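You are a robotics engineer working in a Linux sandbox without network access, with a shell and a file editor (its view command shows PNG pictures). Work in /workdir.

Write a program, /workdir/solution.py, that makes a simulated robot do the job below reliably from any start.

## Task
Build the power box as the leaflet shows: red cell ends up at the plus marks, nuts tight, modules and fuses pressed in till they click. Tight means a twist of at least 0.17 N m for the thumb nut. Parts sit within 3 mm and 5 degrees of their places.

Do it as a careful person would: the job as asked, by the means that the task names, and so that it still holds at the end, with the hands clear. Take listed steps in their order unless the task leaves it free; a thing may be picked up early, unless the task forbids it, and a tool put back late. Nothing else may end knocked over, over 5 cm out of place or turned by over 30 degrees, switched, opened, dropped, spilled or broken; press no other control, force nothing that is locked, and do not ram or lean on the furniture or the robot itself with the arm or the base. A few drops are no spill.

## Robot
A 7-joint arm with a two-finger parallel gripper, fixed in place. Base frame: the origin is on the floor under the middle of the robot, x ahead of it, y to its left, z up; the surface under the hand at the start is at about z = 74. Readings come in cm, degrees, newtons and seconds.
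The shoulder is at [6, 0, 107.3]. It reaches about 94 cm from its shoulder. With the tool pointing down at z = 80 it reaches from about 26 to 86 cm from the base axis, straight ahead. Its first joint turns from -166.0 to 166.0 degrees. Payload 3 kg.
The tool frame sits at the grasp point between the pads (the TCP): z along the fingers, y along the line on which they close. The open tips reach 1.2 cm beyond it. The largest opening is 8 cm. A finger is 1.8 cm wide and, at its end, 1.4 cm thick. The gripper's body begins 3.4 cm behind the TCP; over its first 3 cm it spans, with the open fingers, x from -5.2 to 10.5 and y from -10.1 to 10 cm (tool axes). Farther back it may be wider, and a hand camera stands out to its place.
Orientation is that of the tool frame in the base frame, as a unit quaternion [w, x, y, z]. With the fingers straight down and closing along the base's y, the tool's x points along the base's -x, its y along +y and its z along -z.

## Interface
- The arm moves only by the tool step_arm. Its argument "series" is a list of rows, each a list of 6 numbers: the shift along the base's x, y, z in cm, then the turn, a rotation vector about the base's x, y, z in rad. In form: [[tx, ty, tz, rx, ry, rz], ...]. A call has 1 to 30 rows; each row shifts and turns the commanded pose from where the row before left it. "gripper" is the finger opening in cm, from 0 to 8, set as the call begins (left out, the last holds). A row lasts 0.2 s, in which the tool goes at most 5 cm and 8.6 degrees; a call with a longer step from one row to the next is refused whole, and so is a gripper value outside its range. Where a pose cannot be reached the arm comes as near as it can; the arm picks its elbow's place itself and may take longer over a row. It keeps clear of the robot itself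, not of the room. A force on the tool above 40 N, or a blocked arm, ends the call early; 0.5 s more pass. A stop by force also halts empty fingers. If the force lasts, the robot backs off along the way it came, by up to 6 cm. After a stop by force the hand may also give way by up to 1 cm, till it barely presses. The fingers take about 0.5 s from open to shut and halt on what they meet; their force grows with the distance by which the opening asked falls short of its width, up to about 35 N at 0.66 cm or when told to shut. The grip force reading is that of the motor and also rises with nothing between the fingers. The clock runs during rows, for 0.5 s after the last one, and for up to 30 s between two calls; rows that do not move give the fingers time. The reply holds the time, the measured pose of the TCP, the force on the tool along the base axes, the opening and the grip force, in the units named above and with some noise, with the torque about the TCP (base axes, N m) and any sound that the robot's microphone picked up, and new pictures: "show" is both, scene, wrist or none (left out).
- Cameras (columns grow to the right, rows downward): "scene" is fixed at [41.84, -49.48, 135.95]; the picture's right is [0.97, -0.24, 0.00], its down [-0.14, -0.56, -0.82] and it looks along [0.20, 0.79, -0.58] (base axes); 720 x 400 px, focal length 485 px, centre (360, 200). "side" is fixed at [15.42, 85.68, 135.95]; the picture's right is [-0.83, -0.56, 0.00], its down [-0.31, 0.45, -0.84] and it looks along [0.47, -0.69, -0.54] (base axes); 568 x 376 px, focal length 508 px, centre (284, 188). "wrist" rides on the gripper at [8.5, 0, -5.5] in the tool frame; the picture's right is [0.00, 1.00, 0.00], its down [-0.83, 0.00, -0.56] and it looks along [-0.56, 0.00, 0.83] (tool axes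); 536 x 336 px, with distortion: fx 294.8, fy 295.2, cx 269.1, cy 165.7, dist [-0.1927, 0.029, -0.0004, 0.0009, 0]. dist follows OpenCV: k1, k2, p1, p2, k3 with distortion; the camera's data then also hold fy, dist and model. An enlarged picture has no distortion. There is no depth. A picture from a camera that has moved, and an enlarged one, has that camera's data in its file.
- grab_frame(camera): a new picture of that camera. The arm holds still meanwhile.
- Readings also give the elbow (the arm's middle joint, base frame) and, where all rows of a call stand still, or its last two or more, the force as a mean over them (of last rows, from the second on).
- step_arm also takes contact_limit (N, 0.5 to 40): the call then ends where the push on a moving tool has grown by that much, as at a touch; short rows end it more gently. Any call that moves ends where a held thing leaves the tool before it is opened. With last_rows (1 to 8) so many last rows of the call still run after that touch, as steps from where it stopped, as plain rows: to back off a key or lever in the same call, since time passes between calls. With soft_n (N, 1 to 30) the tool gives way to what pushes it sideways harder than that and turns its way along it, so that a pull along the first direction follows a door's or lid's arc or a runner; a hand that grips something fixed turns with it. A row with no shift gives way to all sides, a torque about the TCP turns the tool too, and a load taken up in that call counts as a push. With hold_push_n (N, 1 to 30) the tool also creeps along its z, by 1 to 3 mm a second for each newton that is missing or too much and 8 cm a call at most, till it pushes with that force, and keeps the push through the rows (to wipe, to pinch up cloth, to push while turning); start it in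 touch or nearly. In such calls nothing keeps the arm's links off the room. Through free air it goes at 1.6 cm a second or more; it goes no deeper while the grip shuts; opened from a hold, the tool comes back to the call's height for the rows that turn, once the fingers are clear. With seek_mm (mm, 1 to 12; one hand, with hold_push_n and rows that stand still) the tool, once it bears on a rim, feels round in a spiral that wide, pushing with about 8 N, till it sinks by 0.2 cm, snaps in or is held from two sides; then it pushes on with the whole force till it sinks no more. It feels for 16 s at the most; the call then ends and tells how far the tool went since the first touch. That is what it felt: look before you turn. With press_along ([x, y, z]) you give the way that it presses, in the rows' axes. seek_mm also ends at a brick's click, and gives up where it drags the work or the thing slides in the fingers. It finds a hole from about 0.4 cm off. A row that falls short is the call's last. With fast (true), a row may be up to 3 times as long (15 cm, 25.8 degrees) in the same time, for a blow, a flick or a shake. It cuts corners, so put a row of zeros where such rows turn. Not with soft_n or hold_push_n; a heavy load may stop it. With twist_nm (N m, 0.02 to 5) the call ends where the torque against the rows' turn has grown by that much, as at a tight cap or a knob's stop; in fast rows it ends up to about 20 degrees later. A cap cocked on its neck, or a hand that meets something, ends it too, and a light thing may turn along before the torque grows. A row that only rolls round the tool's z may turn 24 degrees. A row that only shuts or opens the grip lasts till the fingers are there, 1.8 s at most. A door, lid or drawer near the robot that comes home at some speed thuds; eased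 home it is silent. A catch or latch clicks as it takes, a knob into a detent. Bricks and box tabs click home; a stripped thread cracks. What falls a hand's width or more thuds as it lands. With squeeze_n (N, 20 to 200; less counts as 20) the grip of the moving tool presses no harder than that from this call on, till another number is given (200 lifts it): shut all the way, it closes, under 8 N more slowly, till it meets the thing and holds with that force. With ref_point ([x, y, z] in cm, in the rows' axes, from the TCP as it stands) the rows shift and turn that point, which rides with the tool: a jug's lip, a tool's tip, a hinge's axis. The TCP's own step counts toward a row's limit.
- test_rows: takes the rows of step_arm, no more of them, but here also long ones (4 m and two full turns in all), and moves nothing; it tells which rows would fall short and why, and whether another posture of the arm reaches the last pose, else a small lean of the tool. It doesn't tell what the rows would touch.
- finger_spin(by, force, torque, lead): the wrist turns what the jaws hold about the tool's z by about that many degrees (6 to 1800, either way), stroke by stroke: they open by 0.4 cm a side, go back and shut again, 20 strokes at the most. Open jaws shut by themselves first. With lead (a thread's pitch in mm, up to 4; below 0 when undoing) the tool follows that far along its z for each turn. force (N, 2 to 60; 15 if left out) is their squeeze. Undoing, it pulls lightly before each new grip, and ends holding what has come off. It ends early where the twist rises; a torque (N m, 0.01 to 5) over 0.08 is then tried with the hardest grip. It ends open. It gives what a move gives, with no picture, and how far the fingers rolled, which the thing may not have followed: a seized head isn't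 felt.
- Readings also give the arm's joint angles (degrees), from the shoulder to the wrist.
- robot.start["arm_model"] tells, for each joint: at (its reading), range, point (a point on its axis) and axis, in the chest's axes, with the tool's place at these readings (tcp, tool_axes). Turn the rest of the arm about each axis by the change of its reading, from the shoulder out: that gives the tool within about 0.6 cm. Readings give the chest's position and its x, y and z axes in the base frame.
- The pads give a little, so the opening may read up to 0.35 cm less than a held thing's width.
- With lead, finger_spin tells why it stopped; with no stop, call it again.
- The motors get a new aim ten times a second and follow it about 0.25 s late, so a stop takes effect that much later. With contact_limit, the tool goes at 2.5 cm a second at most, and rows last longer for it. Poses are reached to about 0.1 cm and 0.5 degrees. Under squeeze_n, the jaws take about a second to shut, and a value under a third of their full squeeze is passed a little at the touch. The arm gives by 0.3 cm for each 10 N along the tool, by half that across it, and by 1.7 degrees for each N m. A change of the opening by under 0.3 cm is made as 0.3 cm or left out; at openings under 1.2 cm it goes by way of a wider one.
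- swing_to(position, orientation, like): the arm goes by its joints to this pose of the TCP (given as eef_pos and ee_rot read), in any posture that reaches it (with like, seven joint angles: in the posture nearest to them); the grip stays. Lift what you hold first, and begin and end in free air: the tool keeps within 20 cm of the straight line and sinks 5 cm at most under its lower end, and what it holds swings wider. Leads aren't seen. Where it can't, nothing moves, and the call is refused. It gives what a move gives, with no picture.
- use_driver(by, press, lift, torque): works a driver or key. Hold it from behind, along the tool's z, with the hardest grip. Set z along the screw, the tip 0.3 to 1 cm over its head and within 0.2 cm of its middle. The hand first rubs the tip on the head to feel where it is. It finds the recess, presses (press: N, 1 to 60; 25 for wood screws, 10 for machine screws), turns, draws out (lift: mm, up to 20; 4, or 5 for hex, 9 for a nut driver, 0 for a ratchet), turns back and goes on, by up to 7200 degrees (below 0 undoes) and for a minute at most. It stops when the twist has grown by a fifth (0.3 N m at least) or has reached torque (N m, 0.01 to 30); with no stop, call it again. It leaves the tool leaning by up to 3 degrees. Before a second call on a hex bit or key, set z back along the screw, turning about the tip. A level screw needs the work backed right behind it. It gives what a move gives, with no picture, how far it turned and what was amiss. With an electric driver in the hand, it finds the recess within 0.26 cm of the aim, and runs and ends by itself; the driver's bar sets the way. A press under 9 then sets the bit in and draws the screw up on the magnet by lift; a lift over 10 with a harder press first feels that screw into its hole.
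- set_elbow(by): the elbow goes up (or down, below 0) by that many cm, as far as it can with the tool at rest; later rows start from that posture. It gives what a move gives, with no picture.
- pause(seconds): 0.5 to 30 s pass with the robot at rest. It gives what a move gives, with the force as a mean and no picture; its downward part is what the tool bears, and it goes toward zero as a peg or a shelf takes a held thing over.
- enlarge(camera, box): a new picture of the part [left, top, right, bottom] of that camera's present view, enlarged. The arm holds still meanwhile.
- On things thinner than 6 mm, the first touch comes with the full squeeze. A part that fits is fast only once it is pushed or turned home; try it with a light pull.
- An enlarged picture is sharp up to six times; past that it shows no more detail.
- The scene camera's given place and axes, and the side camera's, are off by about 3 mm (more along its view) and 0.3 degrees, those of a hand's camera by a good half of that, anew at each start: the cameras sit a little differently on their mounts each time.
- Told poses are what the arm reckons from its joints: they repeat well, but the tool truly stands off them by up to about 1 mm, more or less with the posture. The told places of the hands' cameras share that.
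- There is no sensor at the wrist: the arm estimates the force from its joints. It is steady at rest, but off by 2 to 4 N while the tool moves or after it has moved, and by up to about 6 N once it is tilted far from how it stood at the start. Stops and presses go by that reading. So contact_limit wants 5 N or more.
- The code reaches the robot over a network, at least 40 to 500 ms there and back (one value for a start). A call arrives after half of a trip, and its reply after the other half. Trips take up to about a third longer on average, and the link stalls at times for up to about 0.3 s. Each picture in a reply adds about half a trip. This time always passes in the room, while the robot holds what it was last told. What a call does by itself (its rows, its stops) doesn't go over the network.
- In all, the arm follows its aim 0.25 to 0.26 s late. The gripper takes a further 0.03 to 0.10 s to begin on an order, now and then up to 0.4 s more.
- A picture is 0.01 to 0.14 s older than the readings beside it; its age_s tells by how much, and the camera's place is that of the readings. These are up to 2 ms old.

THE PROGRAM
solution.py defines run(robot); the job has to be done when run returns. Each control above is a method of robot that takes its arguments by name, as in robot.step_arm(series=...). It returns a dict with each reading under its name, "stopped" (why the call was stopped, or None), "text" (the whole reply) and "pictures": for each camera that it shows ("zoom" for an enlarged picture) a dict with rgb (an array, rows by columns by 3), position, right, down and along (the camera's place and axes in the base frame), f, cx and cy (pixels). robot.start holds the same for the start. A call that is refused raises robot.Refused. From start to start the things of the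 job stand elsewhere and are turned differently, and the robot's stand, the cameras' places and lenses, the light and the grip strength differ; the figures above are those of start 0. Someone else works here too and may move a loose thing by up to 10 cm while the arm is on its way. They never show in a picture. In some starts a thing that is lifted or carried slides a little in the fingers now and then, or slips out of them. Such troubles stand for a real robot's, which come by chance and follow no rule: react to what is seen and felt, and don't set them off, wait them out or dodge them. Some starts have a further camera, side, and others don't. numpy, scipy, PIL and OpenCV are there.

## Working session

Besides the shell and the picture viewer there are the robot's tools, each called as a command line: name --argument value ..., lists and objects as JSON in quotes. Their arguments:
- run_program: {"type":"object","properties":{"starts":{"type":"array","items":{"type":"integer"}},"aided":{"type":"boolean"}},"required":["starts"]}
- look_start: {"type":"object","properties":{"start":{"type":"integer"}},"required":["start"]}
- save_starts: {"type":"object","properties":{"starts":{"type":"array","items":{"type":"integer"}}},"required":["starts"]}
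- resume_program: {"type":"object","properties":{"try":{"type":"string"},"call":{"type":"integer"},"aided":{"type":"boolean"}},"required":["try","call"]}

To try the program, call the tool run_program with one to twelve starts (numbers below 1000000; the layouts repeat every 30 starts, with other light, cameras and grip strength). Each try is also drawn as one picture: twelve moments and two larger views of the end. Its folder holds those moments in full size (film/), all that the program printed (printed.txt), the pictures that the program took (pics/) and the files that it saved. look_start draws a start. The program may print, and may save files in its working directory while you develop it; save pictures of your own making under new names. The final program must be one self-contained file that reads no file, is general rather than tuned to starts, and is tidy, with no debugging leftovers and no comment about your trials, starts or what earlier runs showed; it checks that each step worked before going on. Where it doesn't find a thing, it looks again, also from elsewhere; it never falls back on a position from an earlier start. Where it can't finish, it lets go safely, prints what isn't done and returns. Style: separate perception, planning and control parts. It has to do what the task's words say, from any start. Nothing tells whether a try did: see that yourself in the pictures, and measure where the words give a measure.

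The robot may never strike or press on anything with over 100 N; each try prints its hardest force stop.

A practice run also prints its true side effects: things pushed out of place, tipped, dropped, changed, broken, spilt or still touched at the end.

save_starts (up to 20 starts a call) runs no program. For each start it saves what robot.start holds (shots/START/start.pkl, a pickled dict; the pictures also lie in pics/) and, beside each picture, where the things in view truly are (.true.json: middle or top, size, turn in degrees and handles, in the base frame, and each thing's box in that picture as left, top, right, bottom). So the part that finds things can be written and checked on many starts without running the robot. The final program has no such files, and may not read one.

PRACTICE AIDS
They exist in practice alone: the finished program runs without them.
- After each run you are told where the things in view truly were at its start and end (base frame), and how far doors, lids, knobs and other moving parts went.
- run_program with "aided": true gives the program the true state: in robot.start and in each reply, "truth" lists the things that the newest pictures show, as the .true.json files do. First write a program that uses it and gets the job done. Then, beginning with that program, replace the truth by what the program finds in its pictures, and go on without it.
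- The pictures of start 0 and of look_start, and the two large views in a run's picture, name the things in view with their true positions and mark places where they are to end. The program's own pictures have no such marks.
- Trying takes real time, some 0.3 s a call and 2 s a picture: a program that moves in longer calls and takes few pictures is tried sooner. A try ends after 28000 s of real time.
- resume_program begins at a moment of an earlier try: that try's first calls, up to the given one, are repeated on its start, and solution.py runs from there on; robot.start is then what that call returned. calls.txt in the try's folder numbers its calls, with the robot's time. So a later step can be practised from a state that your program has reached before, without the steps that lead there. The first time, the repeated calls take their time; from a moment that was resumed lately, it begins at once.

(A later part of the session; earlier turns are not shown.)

```bash
cd /workdir && cat src/30_vision.py src/35_calibration.py src/40_finding.py
```

```text
# ======================================================================================
# Perception: pictures, and fitting models to their edges
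# ======================================================================================

def features(rgb):
    """Colour shares, which shading leaves alone, and the logarithm of the brightness."""
    total = rgb.sum(-1, keepdims=True) + 24.0
    return np.concatenate([3.0 * (rgb + 8.0) / total, np.log(total)], -1).astype(np.float32)


def colour_steps():
    """For each pair of colours, the weights that read their difference in features as 1."""
    table = np.full((len(COLOURS), len(COLOURS), 4), np.nan, np.float32)
    for (i, (a, _)), (j, (b, _)) in itertools.product(enumerate(COLOURS.values()), repeat=2):
        if a and b:
            change = features(np.array(a, float)) - features(np.array(b, float))
            if np.linalg.norm(change) > 0.2:
                weights = change * (1, 1, 1, 0.15 if np.linalg.norm(change[:3]) > 0.45 else 1)
                table[i, j] = weights / (weights @ change)
    return table


COLOUR_STEPS = colour_steps()


class View:
    """A picture without distortion, with the pose of its camera (x right, y down, z ahead)."""

    def __init__(self, picture, gap, gain=(1.0, 1.0, 1.0), mounting=np.eye(4)):
        axes = np.c_[picture["right"], picture["down"], picture["along"]]
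        self.told = pose(picture["position"], Rotation.from_matrix(axes).as_matrix())
        self.camera = self.told @ mounting
        self.fingers = (pad_solids(gap), self.told @ inverse(MOUNT))
        self.f, self.centre = picture["f"], np.array([picture["cx"], picture["cy"]]) - 0.5
        self.rgb = np.asarray(picture["rgb"], np.float32) * np.float32(gain)
        self.size = np.array(self.rgb.shape[1::-1])
        self.features = features(cv2.GaussianBlur(self.rgb, (0, 0), 0.8))

    @property
    def origin(self):
        return self.camera[:3, 3]

    def project(self, points):
        local = (np.asarray(points, float) - self.origin) @ self.camera[:3, :3]
        return self.f * local[..., :2] / np.maximum(local[..., 2:], 0.5) + self.centre

    def rays(self, pixels):
        flat = (np.asarray(pixels, float) - self.centre) / self.f
        return np.concatenate([flat, np.ones_like(flat[..., :1])], -1) @ self.camera[:3, :3].T

    def on_level(self, pixels, z):
        rays = self.rays(pixels)
        return self.origin + rays * ((z - self.origin[2]) / np.minimum(rays[..., 2:], -1e-3))

    def scale(self, point):
        """Pixels to the cm at a point."""
        return self.f / max((point - self.origin) @ self.camera[:3, 2], 1.0)

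    def shows(self, pixels, border=0.0):
        return ((pixels >= border) & (pixels <= self.size - 1 - border)).all(-1)


def sample(image, pixels):
    return cv2.remap(image, pixels[..., 0].astype(np.float32), pixels[..., 1].astype(np.float32),
                     cv2.INTER_LINEAR, borderMode=cv2.BORDER_REPLICATE)


def trace(view, pixels, bodies):
    """The solid that each pixel shows among (solids, pose) pairs, or None for the table."""
    rays = view.rays(pixels)
    depth, hit = np.full(len(pixels), np.inf), np.full(len(pixels), -1)
    every = []
    for solids, where in bodies:
        origin, local = apply(inverse(where), view.origin), rays @ where[:3, :3]
        for solid in solids:
            outline = view.project(apply(where, solid.vertices))
            near = np.flatnonzero(((pixels >= outline.min(0)) & (pixels <= outline.max(0))).all(1))
            if len(near):
                entry = solid.entry(origin, local[near])
                nearer = entry < depth[near]
                depth[near[nearer]], hit[near[nearer]] = entry[nearer], len(every)
            every.append(solid)
    return hit, every


def expected_edges(view, solids, where, others, spacing=5.0):
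    """Points on a model's visible colour edges, their outward normals and the change of colour."""
    owner, ends, share, normals = [], [], [], []
    for index, solid in enumerate(solids):
        flat = view.project(apply(where, solid.vertices))
        ring = cv2.convexHull(flat.astype(np.float32), returnPoints=False).ravel()
        following = np.roll(ring, -1)
        sides = flat[following] - flat[ring]
        lengths = np.linalg.norm(sides, axis=1) + 1e-9
        total = np.cumsum(lengths)
        along = np.arange(spacing / 2, total[-1], max(spacing, total[-1] / 200))
        side = np.searchsorted(total, along)
        owner.append(np.full(len(side), index))
        ends.append(np.c_[ring[side], following[side]])
        share.append(1 - (total[side] - along) / lengths[side])
        normals.append(sides[side][:, ::-1] * (1, -1) / lengths[side, None])
    points = np.vstack([s.vertices[e[:, 0]] * (1 - t[:, None]) + s.vertices[e[:, 1]] * t[:, None]
                        for s, e, t in zip(solids, ends, share)])
    owner, normals = np.concatenate(owner), np.vstack(normals)
    pixels = view.project(apply(where, points))
    probes = np.vstack([pixels + normals * step for step in (-0.7, -2.5, 0.7, 3.0)])
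    hit, every = trace(view, probes, [(solids, where)] + list(others))
    colours = np.array([COLOUR_NAMES.index(s.colour) for s in every] + [COLOUR_NAMES.index("table")])
    inner, deep, outer, wide = colours[hit].reshape(4, -1)
    keep = ((hit[:len(owner)] == owner) & (inner == deep) & (outer == wide) & view.shows(pixels, 4)
            & np.isfinite(COLOUR_STEPS[inner, outer, 0]))
    source = np.c_[owner, np.vstack(ends), np.concatenate(share)]
    return points[keep], normals[keep], COLOUR_STEPS[inner, outer][keep], source[keep]


def locate_edges(view, pixels, normals, changes, reach):
    """Where the expected change of colour lies along each normal, and whether it was found."""
    steps = np.arange(-np.ceil(reach) - 4, np.ceil(reach) + 5)
    lines = pixels[:, None] + normals[:, None] * steps[None, :, None]
    aside = normals[:, None, ::-1] * (1.2, -1.2)
    profile = sum(sample(view.features, lines + k * aside) for k in (-1, 0, 1)) / 3
    level = np.einsum("nkc,nc->nk", profile, changes)
    rise = (level[:, :-4] - level[:, 4:])[:, 2:-2] * view.shows(lines[:, 4:-4], 2)
    peak = (rise >= np.roll(rise, 1, 1)) & (rise >= np.roll(rise, -1, 1))
    weight = np.minimum(rise, 0.9) * peak * np.exp(-0.5 * (steps[4:-4] / (0.9 * reach)) ** 2)
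    best, rows = weight.argmax(1), np.arange(len(pixels))
    fine = np.arange(-2.75, 3.0, 0.5)
    lines = pixels[:, None] + normals[:, None] * (steps[4:-4][best, None] + fine)[..., None]
    colour = sum(sample(view.rgb, lines + k * aside) for k in (-1, 0, 1)) / 3
    inner, outer = colour[:, :2].mean(1), colour[:, -2:].mean(1)
    contrast = inner - outer
    share = np.einsum("nkc,nc->nk", colour - outer[:, None], contrast) / ((contrast ** 2).sum(1, keepdims=True) + 1e-6)
    offset = steps[4:-4][best] - 3.0 + 0.5 * np.clip(share, -0.1, 1.1).sum(1)
    return offset, (rise[rows, best] > 0.22) & (weight[rows, best] > 0)


class Edges:
    """A model's edge points together with the places where a picture shows them."""

    def __init__(self, view, solids, where, others, reach):
        points, normals, changes, source = expected_edges(view, solids, where, others)
        self.view, self.expected = view, len(points)
        found, offset = np.zeros(0, bool), np.zeros(0)
        pixels = view.project(apply(where, points))
        if self.expected:
            offset, found = locate_edges(view, pixels, normals, changes, reach)
        self.points, self.normals, self.source = points[found], normals[found], source[found]
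        self.seen = (pixels + normals * offset[:, None])[found]

    def misfit(self, where):
        return ((self.view.project(apply(where, self.points)) - self.seen) * self.normals).sum(1)

    def support(self, where, within):
        return np.sum(np.abs(self.misfit(where)) < within) / max(self.expected, 12)


def robust_solve(misfit, start, spread, tolerance, rounds, worth=60.0):
    """Least squares that discounts outliers.

    'spread' is each unknown's prior spread about zero; the misfits count as 'worth' independent ones at most.
    """
    x = np.array(start, float)
    for _ in range(rounds):
        r = misfit(x)
        slopes = np.stack([(misfit(x + 1e-4 * e) - r) / 1e-4 for e in np.eye(len(x))], 1)
        weights = min(1.0, worth / max(len(r), 1)) / (1 + (r / tolerance) ** 2) ** 2 / max(tolerance, 0.7) ** 2
        normal = slopes.T @ (slopes * weights[:, None]) + np.diag(1 / spread ** 2)
        x -= np.linalg.solve(normal, slopes.T @ (weights * r) + x / spread ** 2)
    return x


def fit(view, solids, guess, freedom, others=(), reach=0.4, axes=np.eye(3), within=0.045):
    """Moves a model onto its edges. 'freedom' holds the prior spreads along and about 'axes'.

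    Returns the pose and the share of the expected edges that the picture shows within a distance.
    """
    spread = np.r_[freedom[:3], np.radians(freedom[3:])]

    def moved(x):
        return nudged(guess, np.r_[axes @ x[:3], axes @ x[3:]])

    x, scale = np.zeros(6), view.scale(guess[:3, 3])
    for pixels in np.geomspace(max(reach * scale, 3.0), 3.0, 4):
        edges = Edges(view, solids, moved(x), others, pixels)
        x = robust_solve(lambda v: edges.misfit(moved(v)), x, spread, max(0.45 * pixels, 1.0), 4)
    return moved(x), edges.support(moved(x), max(1.3, within * scale))

def calibrate(pad_views, case_views, case):
    """How the camera truly sits on the hand, and the case's pose, from all the views together.

    'pad_views' are (view, finger gap) pairs; 'case_views' are (view, other bodies) pairs.
    """
    x = np.zeros(12)
    spread = np.r_[[0.2] * 3, np.radians([0.5] * 3), 1.0, 1.0, 0.5, 1e-4, 1e-4, 0.05]

    def place(v):
        for view, _ in pad_views + case_views:
            view.camera = view.told @ nudged(np.eye(4), v[:6])
        return [view.told @ inverse(MOUNT) for view, _ in pad_views] + [nudged(case, v[6:])] * len(case_views)

    models = [(view, pad_solids(gap), ()) for view, gap in pad_views]
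    models += [(view, CASE.solids, others) for view, others in case_views]
    for reach in (14.0, 8.0, 5.0, 3.0, 3.0):
        edges = [Edges(view, solids, where, others, reach) for (view, solids, others), where in zip(models, place(x))]
        x = robust_solve(lambda v: np.concatenate([e.misfit(where) for e, where in zip(edges, place(v))]),
                         x, spread, max(0.45 * reach, 1.0), 4, 600.0)
    support = min(e.support(where, 2.0) for e, where in zip(edges, place(x)))
    return nudged(np.eye(4), x[:6]), nudged(case, x[6:]), support



# ======================================================================================
# Perception: finding things by their colours and outlines
# ======================================================================================

HUES = {"red": (-25.0, 12.0), "orange": (12.0, 35.0), "yellow": (33.0, 75.0), "green": (75.0, 175.0), "blue": (175.0, 270.0)}


def ramp(values, zero, one):
    return np.clip((values - zero) / (one - zero), 0.0, 1.0)


def white_balance(rgb):
    """The gain that makes the table, which fills most of the picture, mid-grey."""
    pixels = np.asarray(rgb, np.float32).reshape(-1, 3)
    shares = features(pixels)[:, :3]
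    plain = np.abs(shares - np.median(shares, 0)).max(1) < 0.08
    return 105.0 / np.median(pixels[plain], 0)


def memberships(rgb, scale):
    """How surely each pixel belongs to each vivid family, from 0 to 1; 'scale' is in pixels to the cm."""
    hue, _, value = cv2.split(cv2.cvtColor(rgb, cv2.COLOR_RGB2HSV))
    hue = np.where(hue > 300.0, hue - 360.0, hue)
    vivid = ramp((value - rgb.min(2)) / (0.2 * value + 9.0), 0.7, 1.3)
    grey = (rgb.mean(2) * (1 - vivid)).astype(np.float32)
    wide = int(9.0 * scale) | 1
    table = cv2.blur(cv2.morphologyEx(cv2.blur(grey, (3, 3)), cv2.MORPH_CLOSE, np.ones((wide, wide), np.uint8)), (wide // 2, wide // 2))
    dark = (1 - vivid) * ramp(rgb.mean(2) / np.maximum(table, 70.0), 0.77, 0.55)
    tints = [vivid * ramp(hue, low - 3, low + 3) * ramp(hue, high + 3, high - 3) for low, high in HUES.values()]
    return np.stack([dark] + tints, -1).astype(np.float32)


class Evidence:
    """The colours of a picture that the things known so far do not explain."""

    def __init__(self, view, table):
        self.view, self.table = view, table
        scale = view.scale(view.on_level(view.size / 2, table))
        size = np.round(view.size * min(1.0, 9.0 / scale)).astype(int)
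        self.shrink = size / view.size
        small = cv2.resize(view.rgb, tuple(size), interpolation=cv2.INTER_AREA)
        self.members = memberships(cv2.GaussianBlur(small, (0, 0), 0.6), scale * self.shrink[0])
        self.masks = {}

    def pixels(self, points):
        return (self.view.project(points) + 0.5) * self.shrink - 0.5

    def explained_by(self, solids, where):
        """How far each pixel is accounted for by one body. Things of many colours account for any."""
        key = (id(solids), where.tobytes())
        if key not in self.masks:
            taken = np.zeros(self.members.shape[:2], np.float32)
            for solid in solids:
                corners = apply(where, solid.vertices)
                outline = cv2.convexHull(np.clip(self.pixels(corners) * 8, -1e5, 1e5).astype(np.int32))
                mask = np.zeros(taken.shape, np.uint8)
                cv2.fillConvexPoly(mask, outline, 1, shift=3)
                rim = self.view.scale(corners.mean(0)) * self.shrink[0] * (3.0 if solids is LEAFLET.solids else 0.4)
                cv2.polylines(mask, [outline], True, 1, int(np.clip(rim, 2, 60)), shift=3)
                family = FAMILIES.index(COLOURS[solid.colour][1])
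                if family < VIVID:
                    taken = np.maximum(taken, mask * np.minimum(3 * self.members[..., family], 1))
                elif solid.colour != "grey":
                    taken = np.maximum(taken, mask)
            self.masks[key] = (taken, solids)
        return self.masks[key][0]

    def discount(self, bodies):
        """Sets what each family gains at each pixel, given the bodies that are known."""
        taken = np.zeros(self.members.shape[:2], np.float32)
        for solids, where in bodies:
            taken = np.maximum(taken, self.explained_by(solids, where))
        self.free = np.pad(1 - taken, 1)
        plain = -0.5 * self.members.max(-1, keepdims=True)
        gains = np.concatenate([2 * self.members - 1, plain, 0 * plain], -1)
        self.gains = np.pad(gains, ((1, 1), (1, 1), (0, 0))) * self.free[..., None]

    def rate(self, kind, poses):
        """For each pose: the area that matches less that which does not, the area open to view, and the whole."""
        poses = np.asarray(poses, np.float32)
        points = kind.skin @ poses[:, :3, :3].transpose(0, 2, 1) + poses[:, None, :3, 3]
        sight = np.einsum("mi,mij->mj", self.view.origin - points.mean(1), poses[:, :3, :3])
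        areas = np.maximum(sight @ kind.normals.T, 0) / np.linalg.norm(sight, axis=1, keepdims=True)
        column, row = np.clip(self.pixels(points) + 1.5, 0, np.array(self.free.shape[::-1]) - 1).astype(int).transpose(2, 0, 1)
        vivid = areas * (kind.families < VIVID)
        return (areas * self.gains[row, column, kind.families]).sum(1), (vivid * self.free[row, column]).sum(1), vivid.sum(1)

    def match(self, kind, where):
        """How well the colours match where the thing is open to view (up to 1), and the share that is."""
        score, open_area, whole = [v[0] for v in self.rate(kind, [where])]
        return score / max(open_area, 0.1 * whole), open_area / whole

    def clutter(self, kind, where):
        """The share of unexplained colour on a ring round a thing; high on floors, doors and drawings."""
        outline = cv2.convexHull(self.pixels(apply(where, kind.corners)).round().astype(np.int32) + 1)
        outside = np.ones(self.free.shape, np.uint8)
        cv2.fillConvexPoly(outside, outline, 0)
        away = cv2.distanceTransform(outside, cv2.DIST_L2, 3) / (self.view.scale(where[:3, 3]) * self.shrink[0])
        return -2 * self.gains[(away > 0.8) & (away < 2.5), VIVID].mean()

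    def anchors(self):
        """The middles of unexplained patches of colour, the widest first: (width, family, pixel)."""
        found = []
        for family in range(VIVID):
            depth = cv2.distanceTransform((self.gains[..., family] > 0.1).astype(np.uint8), cv2.DIST_L2, 5)
            depth = cv2.GaussianBlur(depth, (0, 0), 0.8)
            peaks = (depth >= cv2.dilate(depth, np.ones((9, 9), np.uint8))) & (depth > 1.2)
            for row, column in np.argwhere(peaks):
                pixel = (np.array([column, row]) - 0.5) / self.shrink - 0.5
                spot = self.view.on_level(pixel, self.table + 1.0)
                width = 2 * depth[row, column] / (self.view.scale(spot) * self.shrink[0])
                if width > (0.25 if FAMILIES[family] == "blue" else 0.7) and spot[0] > 25.0:
                    found.append((width, family, pixel))
        return sorted(found, key=lambda anchor: -anchor[0])

    def unexplained(self, family, pixel):
        column, row = ((pixel + 0.5) * self.shrink + 1.0).astype(int)
        return self.gains[row, column, family] > 0.1

    def guesses(self, kind, rest, level, family, pixel):
        """Poses of a resting thing that put a family of colours on a pixel; one for each likely heading."""
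        turning = 360 if abs(rest[2, 2]) < 0.9 else kind.period if kind is not USB else 0
        step = float(np.clip(40.0 / kind.radius, 5.0, 15.0))
        keys, normals = kind.skin[kind.families == family], kind.normals[kind.families == family]
        ray, best = self.view.rays(pixel), []
        for yaw in np.arange(0.0, max(turning, 1.0), step):
            start = shift(z=level) @ turn(Z, yaw) @ rest
            facing = apply(start, keys[normals @ start[:3, :3].T @ ray < 0])
            facing = facing[::max(1, len(facing) // int(12 + 3 * kind.radius if turning else 100))]
            if len(facing):
                poses = np.repeat(start[None], len(facing), 0)
                poses[:, :3, 3] += self.view.origin + np.outer((facing[:, 2] - self.view.origin[2]) / ray[2], ray) - facing
                scores = self.rate(kind, poses)[0]
                best.append((scores.max(), yaw, poses[scores.argmax()]))
        chosen = []
        for score, yaw, where in sorted(best, key=lambda guess: -guess[0]):
            if score > 0 and len(chosen) < 4 and all(abs(wrapped(yaw - other)) > 50 for other, _ in chosen):
                chosen.append((yaw, where))
        return [self.climb(kind, where, step if turning else 0.0) for _, where in chosen]

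    def climb(self, kind, where, angle):
        """Slides and turns a pose to the best match nearby: (score, pose)."""
        moves = np.array(list(itertools.product((0, -1, 1), (0, -1, 1), (0, -1, 1) if angle else (0,))))
        size, middle = 1.0, apply(where, kind.middle)
        for _ in range(12):
            poses = np.repeat(where[None], len(moves), 0)
            poses[:, :3, 3] -= middle
            poses[:, :3] = Rotation.from_euler("z", 0.5 * size * angle * moves[:, 2:], degrees=True).as_matrix() @ poses[:, :3]
            poses[:, :3, 3] += middle + np.c_[moves[:, :2], np.zeros(len(moves))] * size * (0.2 + 0.05 * kind.radius)
            scores = self.rate(kind, poses)[0]
            where, size = poses[scores.argmax()], size * (0.5 if scores.argmax() == 0 else 1.0)
            middle = apply(where, kind.middle)
            if size < 0.3:
                break
        return scores.max(), where


def blade_evidence(view, where, others):
    """Whether a fuse's bare blades lie where the pose has them: from about -0.4 to 1."""
    sides = [(0.0, side * y, z) for side in (-1, 1) for y in (0.36, 1.16) for z in np.linspace(0.1, 0.9, 7)]
    tips = [(0.0, side * y, 0.0) for side in (-1, 1) for y in np.linspace(0.45, 1.05, 6)]
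    across = np.array([Y] * len(sides) + [Z] * len(tips)) * max(0.1, 1.2 / view.scale(where[:3, 3]))
    pixels = view.project(apply(where, [sides + tips + k * across for k in (-3, -1, 1, 3)]))
    hit = trace(view, pixels.reshape(-1, 2), [(FUSES[0].body[-1:], where)] + list(others))[0].reshape(4, -1)
    bare = ((hit < 0) & view.shows(pixels, 3)).all(0)
    a, b, c, d = sample(view.features[..., 3], pixels)
    evidence = np.mean(bare * (np.minimum(np.abs(c - b - (d - a) / 3) / 0.04, 1.4) - 0.4))
    if where[2, 2] < -0.9:
        colours = sample(view.rgb, view.project(apply(where, [tips + x * X for x in (-0.22, -0.08, 0.0, 0.08, 0.22)])))
        pale = colours.min(-1) > np.maximum(0.5 * colours.max(-1), 45.0)
        striped = pale[1:4].any(0) & ~pale[0] & ~pale[4]
        evidence += np.mean((hit[1, len(sides):] == 0) * np.where(striped, 1.0, -0.4))
    return evidence


def blades_matched(view, where, others):
    """A lying fuse's pose, turned end for end if its blades show on the other side of its body."""
    middle = apply(where, FUSES[0].body[-1].vertices.mean(0))
    other = shift(*middle) @ turn(Z, 180) @ shift(*-middle) @ where
    lying = abs(where[2, 2]) < 0.5
    return other if lying and blade_evidence(view, other, others) > blade_evidence(view, where, others) + 0.25 else where


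def sockets_matched(view, where):
    """The USB module's pose, turned about its axis till its sockets match the picture best."""
    grid = np.mgrid[-0.9:0.9:37j, -0.9:0.9:37j].reshape(2, -1).T
    points, shade = np.c_[grid, np.full(len(grid), MODULE_HEIGHT)], np.full(len(grid), 0.5)
    for solid in USB.solids[2:]:
        shade[((grid >= solid.low[:2]) & (grid <= solid.high[:2])).all(1)] = 1.5 if solid.colour == "white" else 0.0
    poses = [where @ turn(Z, yaw) for yaw in range(0, 360, 4)]
    seen = sample(view.rgb.mean(2), view.project([apply(p, points) for p in poses]))
    return poses[np.argmax(seen @ (shade - shade.mean()))]
```

```bash
cd /workdir && cat src/45_scene.py src/47_checks.py; cat dev/x_log.py; cat dev/t_odd.py; cat dev/t_strat.py; cat dev/brief.sh
```

```text
# ======================================================================================
# Perception: what is known of the scene
# ======================================================================================

class Part:
    """A thing with its pose. 'seat' is its pose in the case's frame once it is built in."""

    def __init__(self, kind, where):
        self.kind, self.pose, self.seat, self.sharpness = kind, where, None, 0.0

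    @property
    def body(self):
        return self.kind.solids, self.pose

    @property
    def middle(self):
        return apply(self.pose, self.kind.middle)

    @property
    def upright(self):
        return self.pose[2, 2] > 0.9

    def surroundings(self, factor):
        """The corners of a box that is larger than the part by a factor."""
        return self.middle + factor * (apply(self.pose, self.kind.corners) - self.middle)


def settled(view, kind, where, others, reach=0.4):
    """A resting thing's pose fitted to its edges, and their support."""
    turning = 8.0 if kind.period or abs(where[2, 2]) < 0.9 else 1e-3
    where, support = fit(view, kind.solids, where, (0.6, 0.6, 1e-3, 1e-3, 1e-3, turning), others, reach, within=0.07)
    return blades_matched(view, where, others) if kind in FUSES else where, support


class Scene:
    """The things on the table, kept up to date from the pictures.

    'held' is the part in the fingers, and 'hold' is the tool's pose in that part's frame.
    """

    def __init__(self, table):
        self.table, self.parts, self.case = table, [], Part(CASE, np.eye(4))
        self.footprints, self.vanished = [], []
        self.held, self.hold = None, None

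    def of(self, kind):
        return [part for part in self.parts if part.kind is kind]

    def loose(self, kind):
        return [part for part in self.of(kind) if part.seat is None]

    def nearest(self, kind, point, within):
        near = [part for part in self.loose(kind) if np.linalg.norm(part.middle - point) < within]
        return min(near, key=lambda part: np.linalg.norm(part.middle - point), default=None)

    def missing(self):
        return [kind for kind in KINDS if len(self.of(kind)) < kind.count]

    def on_table(self, spots):
        """Which spots lie between the places where things have been seen to rest."""
        sides = ConvexHull(np.array(self.footprints)).equations
        return (spots @ sides[:, :2].T + sides[:, 2]).max(1) < 2.0

    def forget(self, part):
        self.parts.remove(part)
        self.vanished.append(part.middle)

    def track(self, tool):
        if self.held:
            self.held.pose = tool @ inverse(self.hold)

    def hidden_share(self, part, eye):
        """The share of a part that other things hide from a point."""
        points, hidden = apply(part.pose, part.kind.skin[::5]), False
        for other in self.parts:
            local = inverse(other.pose)
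            for solid in other.kind.body if other is not part else ():
                hidden = hidden | (solid.entry(apply(local, eye), (points - eye) @ other.pose[:3, :3]) < 1.0)
        return np.mean(hidden)

    def place_case(self, where):
        self.case.pose = where
        for part in self.parts:
            if part.seat is not None:
                part.pose = where @ part.seat

    def build_in(self, part):
        part.seat = inverse(self.case.pose) @ part.pose

    def bodies(self, view, but=None):
        """The bodies that may show in a view, with the fingers."""
        bodies = [view.fingers]
        for part in self.parts:
            pixels = view.project(apply(part.pose, part.kind.corners))
            if part is not but and (pixels.max(0) > 0).all() and (pixels.min(0) < view.size).all():
                bodies.append(part.body)
        return bodies

    def grounds(self, kind, rest):
        """The levels on which a thing may rest, each with the thing under it, or None for the table."""
        bases = self.of(CASE) + self.of(HOLDER) if kind in GRIPS else []
        in_slot = kind in FUSES and rest[2, 2] > 0.9
        heights = [DECK if base.kind is CASE else HOLDER_FLOOR if in_slot else HOLDER_TOP for base in bases]
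        return [(self.table + height, base) for height, base in zip([0.0] + heights, [None] + bases)]

    def base_under(self, point):
        for base in self.of(CASE) + self.of(HOLDER):
            if (np.abs(apply(inverse(base.pose), point)[:2]) < base.kind.corners.max(0)[:2]).all():
                return base
        return None

    def has_room_for(self, kind, where):
        """Whether a thing could lie there without being inside a known one."""
        points, base = apply(where, kind.points[::4]), self.base_under(apply(where, kind.middle))
        return all(solid.distance(apply(inverse(part.pose), points)).min() > -0.45 for part in self.parts
                   if part is not base and np.linalg.norm(part.middle - points[0]) < part.kind.radius + 2 * kind.radius
                   for solid in part.kind.body)

    def suspects(self, view, width, family, pixel):
        """The kinds that a patch of colour may belong to."""
        spot = view.on_level(pixel, self.table + 1.0)
        large = [kind for kind in LARGE_KINDS if not self.of(kind) and FAMILIES[family] == "yellow"]
        small = [kind for kind in KINDS if kind not in LARGE_KINDS and family in kind.families and width < 2.5 * kind.radius]
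        return large + (small if view.scale(spot) > 6.0 and np.linalg.norm(spot[:2]) < 100.0 else [])

    def identify(self, evidence, width, family, pixel):
        """The thing that best accounts for a patch of colour, or None."""
        view, guesses = evidence.view, []
        for kind in self.suspects(view, width, family, pixel):
            for rest in kind.rests:
                for level, base in self.grounds(kind, rest):
                    if base is None or base in [self.base_under(view.on_level(pixel, level + up)) for up in (0.0, 2.0)]:
                        usual = level < self.table + 1.0 and (kind is CELL or rest is kind.rests[0] or kind in FUSES and rest is kind.rests[2])
                        guesses += [(score, kind, where, usual) for score, where in evidence.guesses(kind, rest, level, family, pixel)
                                    if self.base_under(apply(where, kind.middle)) is base]
        guesses.sort(key=lambda guess: -guess[0] * (1.15 if guess[3] else 1.0))
        others, rated, fits = self.bodies(view), [], 0
        for score, kind, where, usual in guesses[:16]:
            quality, share = evidence.match(kind, where)
            if fits == 7 or rated and score < 0.75 * rated[0][1]:
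                break
            if (quality > (0.15 if usual else 0.45) and share > (0.25 if kind in LARGE_KINDS else 0.55 if usual else 0.8)
                    and evidence.clutter(kind, where) < 0.4 and self.has_room_for(kind, where)):
                if kind is USB and where[2, 2] > 0.9:
                    where = sockets_matched(view, fit(view, USB.body, where, (0.5, 0.5) + (1e-3,) * 4, others)[0])
                where, support = settled(view, kind, where, others, 0.3 + 0.04 * kind.radius)
                blades = 0.4 * blade_evidence(view, where, others) if kind in FUSES else 0.0
                fits += 1
                if support + blades > (0.3 if kind is LEAFLET else 0.55 if usual else 0.7):
                    rated.append((score / guesses[0][0] + support + blades + 0.15 * usual, score, Part(kind, where)))
                self.log.append((kind.name, where, score, quality, share, support, blades, evidence.clutter(kind, where)))
        return max(rated, key=lambda entry: entry[0])[2] if rated else None

    def refit_case(self, view):
        """Corrects the case's pose from a close view; says whether it is still there."""
        where, support = fit(view, CASE.solids, self.case.pose, (0.15, 0.15, 1e-3, 1e-3, 1e-3, 0.4), self.bodies(view, self.case), 0.3)
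        LOG.append(('case', (where, support)))
        if support > 0.35:
            self.place_case(where)
        return support > 0.25

    def confirm(self, evidence, part):
        """Checks a known thing against a picture and refines its pose. None where too little of it shows."""
        view, others = evidence.view, self.bodies(evidence.view, part)
        evidence.discount(others)
        quality, share = evidence.match(part.kind, part.pose)
        sharpness = view.scale(part.middle) * share
        if share < (0.25 if part.kind in LARGE_KINDS else 0.7) or sharpness < 6.0 and part.kind not in LARGE_KINDS:
            return None
        finer = sharpness > min(0.8 * part.sharpness, 12.0)
        if quality > 0.5 and not finer:
            return True
        where, support = settled(view, part.kind, part.pose, others)
        quality = evidence.match(part.kind, where)[0]
        self.log.append(('confirm ' + part.kind.name, where, 0, quality, share, support, 0, 0))
        if support > (0.3 if part.kind is LEAFLET else 0.5) and quality > 0.0:
            if finer or apart(where, part.pose)[0] > 0.3:
                part.pose, part.sharpness = where, sharpness
            self.footprints += list(apply(where, part.kind.corners[::7])[:, :2]) * (part.kind is not LEAFLET)
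            return True
        return False if finer or quality < 0.0 else None

    def update(self, view, doubted=None):
        """Takes in a picture: drops what is no longer in its place and adds what is new.

        A doubted part is identified afresh; only if that fails is it checked as it was known.
        """
        evidence = Evidence(view, self.table)
        self.log = []
        if doubted:
            self.parts.remove(doubted)
            self.discover(evidence)
            if not any(np.linalg.norm(part.middle - doubted.middle) < 1.8 for part in self.parts):
                self.parts.append(doubted)
        for part in [p for p in self.parts if p.seat is None and p is not self.held]:
            if self.confirm(evidence, part) is False:
                self.forget(part)
            self.place_case(self.case.pose)
        self.discover(evidence)

    def discover(self, evidence):
        """Adds the things that account for the colours which the known ones do not."""
        view, tried = evidence.view, []
        evidence.discount(self.bodies(view))
        for width, family, pixel in evidence.anchors()[:80]:
            spot = view.on_level(pixel, self.table)
            if not evidence.unexplained(family, pixel) or any(f == family and np.linalg.norm(s - spot) < 2.5 for f, s in tried):
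                continue
            tried.append((family, spot))
            part = self.identify(evidence, width, family, pixel)
            if part:
                if part.kind is CASE:
                    self.place_case(part.pose)
                    part = self.case
                part.sharpness = view.scale(part.middle) * evidence.match(part.kind, part.pose)[1]
                self.parts.append(part)
                evidence.discount(self.bodies(view))


# ======================================================================================
# Perception: close looks at the work
# ======================================================================================

def plus_wells(views, case):
    """For each post, the well beside it whose mark is the red plus."""
    grid = np.mgrid[-0.4:0.4:5j, -0.4:0.4:5j].reshape(2, -1).T

    def redness(view, x, y):
        pixels = view.project(apply(case, np.c_[grid + (x, y), np.full(len(grid), DECK)]))
        red, green, _ = sample(view.rgb, pixels[None])[0].T
        return np.mean((red - green) / (red + green + 1.0))

    sides = [np.median([redness(view, x, 5.1) - redness(view, x, -5.1) for view in views]) for x in POST_X]
    return [(x, y) for x, y in WELLS if y * sides[POST_X.index(x)] > 0]


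def held_pose(view, kind, expected, tool, others):
    """The pose of a part between the fingers, where it may have slid and turned; and its edges' support."""
    axes, spin = tool[:3, :3], 4.0 if kind is USB else 0.5
    best = fit(view, kind.solids, expected, (0.1, 0.03, 0.04, 0.3, 1.0, spin), others, 0.3, axes)
    LOG.append(('tight', best))
    if best[1] < 0.85:
        guesses = [nudged(tool, np.r_[axes @ (x, 0, z), axes @ (0, np.radians(angle), 0)]) @ inverse(tool) @ expected
                   for x, z, angle in ((0, 0, 0), (0.3, 0.3, 0), (-0.3, 0.3, 0), (0, 0.2, 6), (0, 0.2, -6))]
        slid = max((fit(view, kind.solids, guess, (0.3, 0.03, 0.2, 0.3, 5.0, spin), others, 0.4, axes) for guess in guesses),
                   key=lambda result: result[1])
        LOG.append(('slid', slid))
        if slid[1] > best[1] + 0.1:
            best = slid
    return best


def seated_pose(view, kind, place, heights, others):
    """The pose of a part that is in its place but may stand proud or be turned; and its edges' support."""
    freedom = (0.05, 0.05, 0.5, 0.5, 0.5, 5.0 if kind.period else 1e-3)
    return max((fit(view, kind.solids, raised(place, height), freedom, others, 0.3) for height in heights),
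               key=lambda result: result[1])


# ---- dev only: logging against the truth ----
import pickle, time, os, traceback, builtins
KN={'power box case':CASE,'battery cell':CELL,'copper link':LINK,'clamp plate':PLATE,'thumb nut':NUT,'usb module':USB,'lamp module':LAMP,'fuse holder':HOLDER,**{f.name:f for f in FUSES}}
class D: truth=[]; pics=[]; job=None; calls=0; t0=time.time(); last={}; time=0
def f2(v,n=2): return np.round(np.array(v,float),n).tolist()
def say(*a): print(f'[{D.calls} {D.time:.0f}s]',*a)
def true_of(kind,mid):
    T=[t for t in D.truth if KN.get(t['name']) is kind]
    return min(T,key=lambda t:np.linalg.norm(t['centre']-mid)) if T else None
def err(kind,where,axes=np.eye(3)):
    mid=apply(where,kind.middle); t=true_of(kind,mid)
    if not t: return ''
    dy=wrapped(t['yaw']-heading(where[:3,0])) if kind.period and abs(where[2,2])>.9 else 0
    if kind.period==180: dy=wrapped(2*dy)/2
    return f"true-est {f2((t['centre']-mid)@axes)} tilt {t['tilt']}/{angle_between(where[:3,2],Z):.0f} dyaw {dy:.0f}"
def wrap(cls,name,before=None,after=None):
    f=getattr(cls,name)
    def g(self,*a,**k):
        LOG.clear()
        if before: before(self,*a,**k)
        r=f(self,*a,**k)
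        if after: after(self,r,*a,**k)
        return r
    setattr(cls,name,g)
def snap(view,tag,parts=None):
    sc=D.job.scene; im=np.clip(view.rgb*1.3,0,255).astype(np.uint8)
    for part in parts or sc.parts:
        p=expected_edges(view,part.kind.solids,part.pose,sc.bodies(view,part),6.0)[0]
        for q in view.project(apply(part.pose,p)): cv2.circle(im,tuple((q*16).round().astype(int)),8,(255,0,255),-1,cv2.LINE_AA,4)
    cv2.imwrite(f'v{D.calls:04d}_{tag}.jpg',im[:,:,::-1],[1,88])
def a_update(sc,r,view,doubted=None):
    pickle.dump(dict(pic=D.pics[-1],before=D.bstate,doubted=D.before.index(doubted) if doubted else None,held=D.before.index(sc.held) if sc.held else None),open(f'upd{D.calls:04d}.pkl','wb'))
    new=[p for p in sc.parts if p not in D.before]; gone=[p for p in D.before if p not in sc.parts]
    if (new or gone) and not (doubted and len(new)==len(gone)==1 and apart(new[0].pose,gone[0].pose)[0]<.3 and new[0].kind is gone[0].kind):
        say(' scene +',[(p.kind.name,f2(p.middle,0)) for p in new],'-',[(p.kind.name,f2(p.middle,0)) for p in gone]); snap(view,'scene')
        for l in sc.log:
            if any(l[0].endswith(p.kind.name) for p in gone): say('      ',l[0],f2(l[1][:3,3],1),round(l[1][2,2]),f2(l[2:]))
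    D.view=view
wrap(Scene,'update',lambda sc,*a,**k:(setattr(D,'before',list(sc.parts)),setattr(D,'bstate',dict(parts=[(p.kind.name,p.pose,p.seat,p.sharpness) for p in sc.parts],table=sc.table,foot=[],gain=D.job.arm.gain,mount=D.job.arm.mounting))),a_update)
wrap(Lookout,'calibrate',None,lambda s,r:say('calibrated',r,'table',round(s.scene.table,2),f2(difference(np.eye(4),s.arm.mounting)*(1,1,1,57,57,57)),'sup',round(LOG[-1][1][1],2),err(CASE,s.scene.case.pose)))
def a_next(s,r,part,seat):
    q,m,home=r
    if isinstance(m,Drag): say('PLAN drag',q.kind.name,f2(q.middle,1),f2(m.step,1),'pitch',round(pitch_of(m.tool)))
    else: say('PLAN',q.kind.name,f2(q.middle,1),'HOME' if home else f'stage {f2(m.target[:2,3],0)}',f'yaw {yaw_of(m.grasp.tool):.0f}>{yaw_of(m.path[-1]):.0f} pitch {pitch_of(m.grasp.tool):.0f}>{pitch_of(m.path[-1]):.0f} w {m.grasp.width} open {m.grasp.opening} level {max(p[2,3] for p in m.path)-74:.0f}',err(q.kind,q.pose))
wrap(Strategy,'next_move',None,a_next)
wrap(Hand,'approach',None,lambda s,r,part,tool,*a:say(' hover corr',f2(apart(r,tool)),[f2(l[3:6]) for l in s.scene.log if l[0]=='confirm '+part.kind.name],err(part.kind,part.pose)))
wrap(Hand,'pick',None,lambda s,r,*a:say(' gap',s.arm.gap,f2(s.arm.force,1)))
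def a_hold(s,view,*a):
    ax=s.arm.tool[:3,:3]; say(' hold: nominal',err(s.scene.held.kind,D.exp,ax))
    for tag,(w,sup) in LOG:
        d=difference(D.exp,w); say('   ',tag,f2((apply(w,s.scene.held.kind.middle)-apply(D.exp,s.scene.held.kind.middle))@ax),f2(np.degrees(d[3:]@ax),1),'sup',round(sup,2),err(s.scene.held.kind,w,ax))
    snap(view,'hold',[s.scene.held,s.scene.case]); pickle.dump((D.pics[-1],D.exp,s.scene.held.kind.name,s.arm.tool,s.arm.gain,s.arm.mounting,[(p.kind.name,p.pose) for p in s.scene.parts if p is not s.scene.held]),open(f'hold{D.calls:04d}.pkl','wb'))
wrap(Hand,'measure_hold',lambda s,*a:setattr(D,'exp',s.scene.held.pose),a_hold)
wrap(Scene,'refit_case',lambda s,v:setattr(D,'c0',s.case.pose),lambda s,r,v:(say('   case',f2(difference(D.c0,LOG[-1][1][0])[[0,1,5]]*(1,1,57)),'sup',round(LOG[-1][1][1],2),err(CASE,s.case.pose)),setattr(D,'view',v)))
wrap(Hand,'ease_in',lambda s,*a:setattr(D,'c1',D.calls),lambda s,r,goal,seat:say(' ease_in',r,'calls',D.calls-D.c1,f2(difference(goal,s.arm.tool)[:3]),f2(s.arm.force,1)))
wrap(Hand,'inspect',None,lambda s,r,part,*a:(say(' inspect',f2(r),'sup',round(LOG[-1][1][1],2),err(part.kind,part.pose)),snap(D.view,'seated',[part,s.scene.case])))
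wrap(Hand,'press',None,lambda s,r,*a:say(' press',round(r,2),f2(LOG[-1][1][1],1),'clicks',LOG[-1][1][2]))
wrap(Arm,'spin',None,lambda s,r,*a:say(' spin',r,[l for l in s.text.splitlines() if l.startswith(('fingers r','stopped','heard'))],f2(s.tool[:3,3]),f2(s.force,1)))
def b_move(job,seats,setbacks):
    sc=job.scene
    pickle.dump(dict(parts=[(p.kind.name,p.pose,p.seat,p.sharpness) for p in sc.parts],table=sc.table,foot=sc.footprints,van=sc.vanished,gain=job.arm.gain,mount=job.arm.mounting,
        left=[[(s.name,s.place) for s in st] for st in job.steps],plus=D.plus,calls=D.calls),open(f'state{D.calls:04d}.pkl','wb'))
wrap(Job,'make_move',b_move)
_bs=build_steps
def build_steps(p): D.plus=p; return _bs(p)
_init=Job.__init__
def init(self,robot): D.job=self; _init(self,robot)
Job.__init__=init
_run=run
def instrument(robot):
    for name in ('step_arm','swing_to','enlarge','finger_spin','pause','set_elbow'):
        def g(_f=getattr(robot,name),_n=name,**kw):
            D.calls+=1; r=_f(**kw); D.time=r.get('time',D.time)
            if _n=='enlarge':
                D.truth=r.get('truth') or []; D.pics=[(r['pictures']['zoom'],D.job.arm.gap,D.truth)]
            else:
                for l in r['text'].splitlines():
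                    if l.startswith('heard') or l.startswith('stopped') and 'as much as was asked' not in l and _n!='finger_spin': say('   !',l[:150])
            return r
        setattr(robot,name,g)
def run(robot):
    instrument(robot); t=time.process_time()
    if RESUME:
        st=pickle.load(open(RESUME,'rb')); s0=pickle.load(open('/workdir/shots/0/start.pkl','rb'))
        s0.update({k:v for k,v in robot.start.items() if k!='pictures'}); robot.start=s0; D.calls=st['calls']
        def build(job):
            sc=job.scene; sc.table,sc.footprints,sc.vanished=st['table'],st['foot'],st['van']; job.arm.gain,job.arm.mounting=st['gain'],st['mount']
            for n,w,seat,sh in st['parts']:
                p=sc.case if n=='case' else Part([k for k in KINDS if k.name==n][0],w); p.pose,p.seat,p.sharpness=w,seat,sh; sc.parts.append(p)
            job.steps=[[s for s in a if any(n==s.name and np.allclose(w,s.place) for n,w in b)] for a,b in zip(build_steps(st['plus']),st['left'])]
            if 'experiment' in globals(): return experiment(job)
            for seats in job.steps: job.take_step(seats)
        Job.build=build
    try: _run(robot)
    except Exception: print(traceback.format_exc())
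    say('END real',round(time.time()-D.t0),'cpu',round(time.process_time()-t))
RESUME=None
exec(open('/workdir/dev/t_strat.py').read().split("if __name__")[0])
rng=np.random.default_rng(int(sys.argv[1]) if len(sys.argv)>1 else 0)
st=pickle.load(open('/workdir/shots/0/start.pkl','rb')); P=Planner(Kinematics(st['arm_model'],np.array(st['chest position'])))
steps=build_steps([(-8.6,2.3),(-3.0,-2.3)])
for si,seats in enumerate(steps):
  for s in seats[:1] if si!=4 else seats:
    for ri,rest in enumerate(s.kind.rests):
      for trial in range(2):
        sc=scene_of(truth(0)); sc.parts=[p for p in sc.parts if p.kind in (CASE,LEAFLET,HOLDER)]
        for prev in steps[:si]:
            for q in prev: p=Part(q.kind,sc.case.pose@q.place); sc.parts.append(p); sc.build_in(p)
        on_deck=trial==1
        xy=apply(sc.case.pose,(rng.uniform(5,9),rng.uniform(-2,1),0))[:2] if on_deck else (rng.uniform(48,70),rng.uniform(40,50))
        p=Part(s.kind,shift(*xy,74+DECK*on_deck)@turn(Z,rng.uniform(0,360))@rest); sc.parts.append(p); G=Strategy(P,sc); out=[]
        for n in range(7):
            try: q,tr,home=G.next_move(p,s)
            except Trouble as e: out.append('FAIL'); break
            if isinstance(tr,Drag): out.append('DRAG'); q.pose=shift(*tr.step)@q.pose; continue
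            drop=table_lift(tr.target@tr.grasp.hold,74)
            out.append(('H' if home else 's')+f'[{pitch_of(tr.grasp.tool):.0f}>{pitch_of(tr.path[-1]):.0f} w{tr.grasp.width}'+(f' drop{drop:.1f}' if drop>.02 else '')+']'); q.pose=tr.target
            if home: break
        print(s.kind.name,ri,'deck' if on_deck else 'table',*out,flush=True)
import numpy; numpy.set_printoptions(suppress=True,linewidth=200)
exec(open('/workdir/dev/lib.py').read())
from truth import truth
KN={'power box case':CASE,'battery cell':CELL,'copper link':LINK,'clamp plate':PLATE,'thumb nut':NUT,'usb module':USB,'lamp module':LAMP,'fuse holder':HOLDER,**{f.name:f for f in FUSES}}
def scene_of(T):
    sc=Scene(74.)
    for t in T:
        k=KN.get(t['name'])
        if not k: continue
        r=k.rests[0] if t['tilt']<45 else k.rests[1] if t['tilt']>135 else k.rests[2]
        p=Part(k,shift(t['centre'][0],t['centre'][1],74.0 if t['foot_top_z'][0]<74.2 else t['foot_top_z'][0])@turn(Z,t['yaw'])@r)
        if k is CASE: sc.case=p
        sc.parts.append(p); sc.footprints+=list(apply(p.pose,k.corners)[:,:2])
    sc.parts.append(Part(LEAFLET,shift(87.5,sc.case.pose[1,3],74)@turn(Z,-90)))
    return sc
def scene_seen(S):
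    o,T=pickle.load(open(f'runs/010_start{S}/survey.pkl','rb')); gain=white_balance(o[6][0]["rgb"]); sc=Scene(74.0)
    for i in (6,0,1,2,3,4,5,0,1,2,3,4): sc.update(View(o[i][0],o[i][1],gain))
    return sc
def simulate(sc,verbose=True):
    st=pickle.load(open('/workdir/shots/0/start.pkl','rb'))
    P=Planner(Kinematics(st['arm_model'],np.array(st['chest position']))); G=Strategy(P,sc); out=[]
    for seats in build_steps([(-8.6,2.3),(-3.0,-2.3)]):
        n=0
        while seats and n<12:
            n+=1
            pairs=sorted([(quarter_turns(p.pose,s.rest),np.linalg.norm(p.middle-sc.case.middle),i,j,p,s) for j,s in enumerate(seats) for i,p in enumerate(sc.loose(s.kind))],key=lambda e:e[:4])
            p,s=pairs[0][4:]; t=time.time()
            try: q,tr,home=G.next_move(p,s)
            except Trouble as e: out.append(f'FAIL({p.kind.name} {p.middle.round()} {time.time()-t:.0f}s)'); seats.remove(s); sc.parts.remove(p); continue
            if isinstance(tr,Drag): out.append(f'DRAG({q.kind.name[:2]} {tr.step.round()[:2]} p{pitch_of(tr.tool):.0f} {time.time()-t:.0f}s)'); q.pose=shift(*tr.step)@q.pose; continue
            a,b=pitch_of(tr.grasp.tool),pitch_of(tr.path[-1])
            out.append(('' if q is p else 'BLOCKER:')+q.kind.name[:2]+('H' if home else 's')+(f'[{a:.0f}>{b:.0f}]' if abs(a)+abs(b)>2 else '')+(f'({time.time()-t:.0f}s)' if time.time()-t>2 else '')+(f'c{tr.grasp.cost:.1f}' if tr.grasp.cost>2.6 else ''))
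            q.pose=tr.target
            if home: q.pose=raised(q.pose,-s.proud); sc.build_in(q); seats.remove(s)
    return out
if __name__=='__main__':
    for S in sys.argv[1].split(','):
        sc=scene_seen(int(S[1:])) if S[0]=='v' else scene_of(truth(int(S)))
        t=time.time(); print(S,' '.join(simulate(sc)),round(time.time()-t),flush=True)
#!/bin/bash
# brief.sh run: the unusual lines of a run's log
awk '/setback|stopping|not done|Traceback|Error|END|calibrated|PLAN drag|! stopped|thud|crack|ease_in False|spin True/ || (/scene \+/ && !/\- \[\]/) || /ease_in True calls [3-9]/ {print substr($0,1,190)}' /workdir/runs/$1/printed.txt
```

```bash
cd /workdir && grep -h "PLAN copper" runs/*/printed.txt | cut -c1-170 | tail -20; grep -h -A6 "slipped out" runs/*/printed.txt | grep -E "slipped|scene \+" | cut -c1-200 | tail -30; ls runs | tail -30
```

```text
[161 333s] PLAN copper link [50.6, 42.0, 74.6] HOME yaw 27>-262 pitch -0>0 w 2.8 open 4.8 level 14 true-est [0.09, -0.04, 0.01] tilt 0/0 dyaw -0
[176 361s] PLAN copper link [69.0, 56.5, 74.6] HOME yaw -0>8 pitch 24>24 w 1.8 open 3.8 level 14 true-est [0.1, -0.09, 0.01] tilt 0/0 dyaw 0
[139 276s] PLAN copper link [81.3, 20.6, 74.7] HOME yaw -6>-270 pitch -0>0 w 2.8 open 4.8 level 14 true-est [-0.05, -0.03, -0.15] tilt 0/0 dyaw 0
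[154 307s] PLAN copper link [45.5, 31.7, 74.7] HOME yaw 83>0 pitch -0>-0 w 1.8 open 3.8 level 14 true-est [-0.04, -0.0, -0.15] tilt 0/0 dyaw -0
[100 204s] PLAN copper link [57.0, 0.2, 74.8] HOME yaw 34>-7 pitch -0>-0 w 1.8 open 3.8 level 14 true-est [0.02, 0.03, -0.18] tilt 0/0 dyaw 1
[115 232s] PLAN copper link [60.7, 30.7, 74.8] HOME yaw 75>-6 pitch -0>-0 w 1.8 open 3.8 level 14 true-est [0.01, 0.07, -0.18] tilt 0/0 dyaw 0
setback: the orange fuse slipped out of the fingers
[670 1723s]  scene + [('orange fuse', [54.0, 29.0, 75.0])] - []
006_start0
007_start0
008_start0
009_start0
010_start0
010_start12
010_start13
010_start18
010_start3
010_start6
010_start8
011_start0
012_start0
013_start0
014_start0
015_start0
016_start0
017_start0
018_start0
019_start0
020_start0
021_start0
022_start0
023_start0
024_start0
025_start0
026_start0
027_start0
028_start19
028_start6
```

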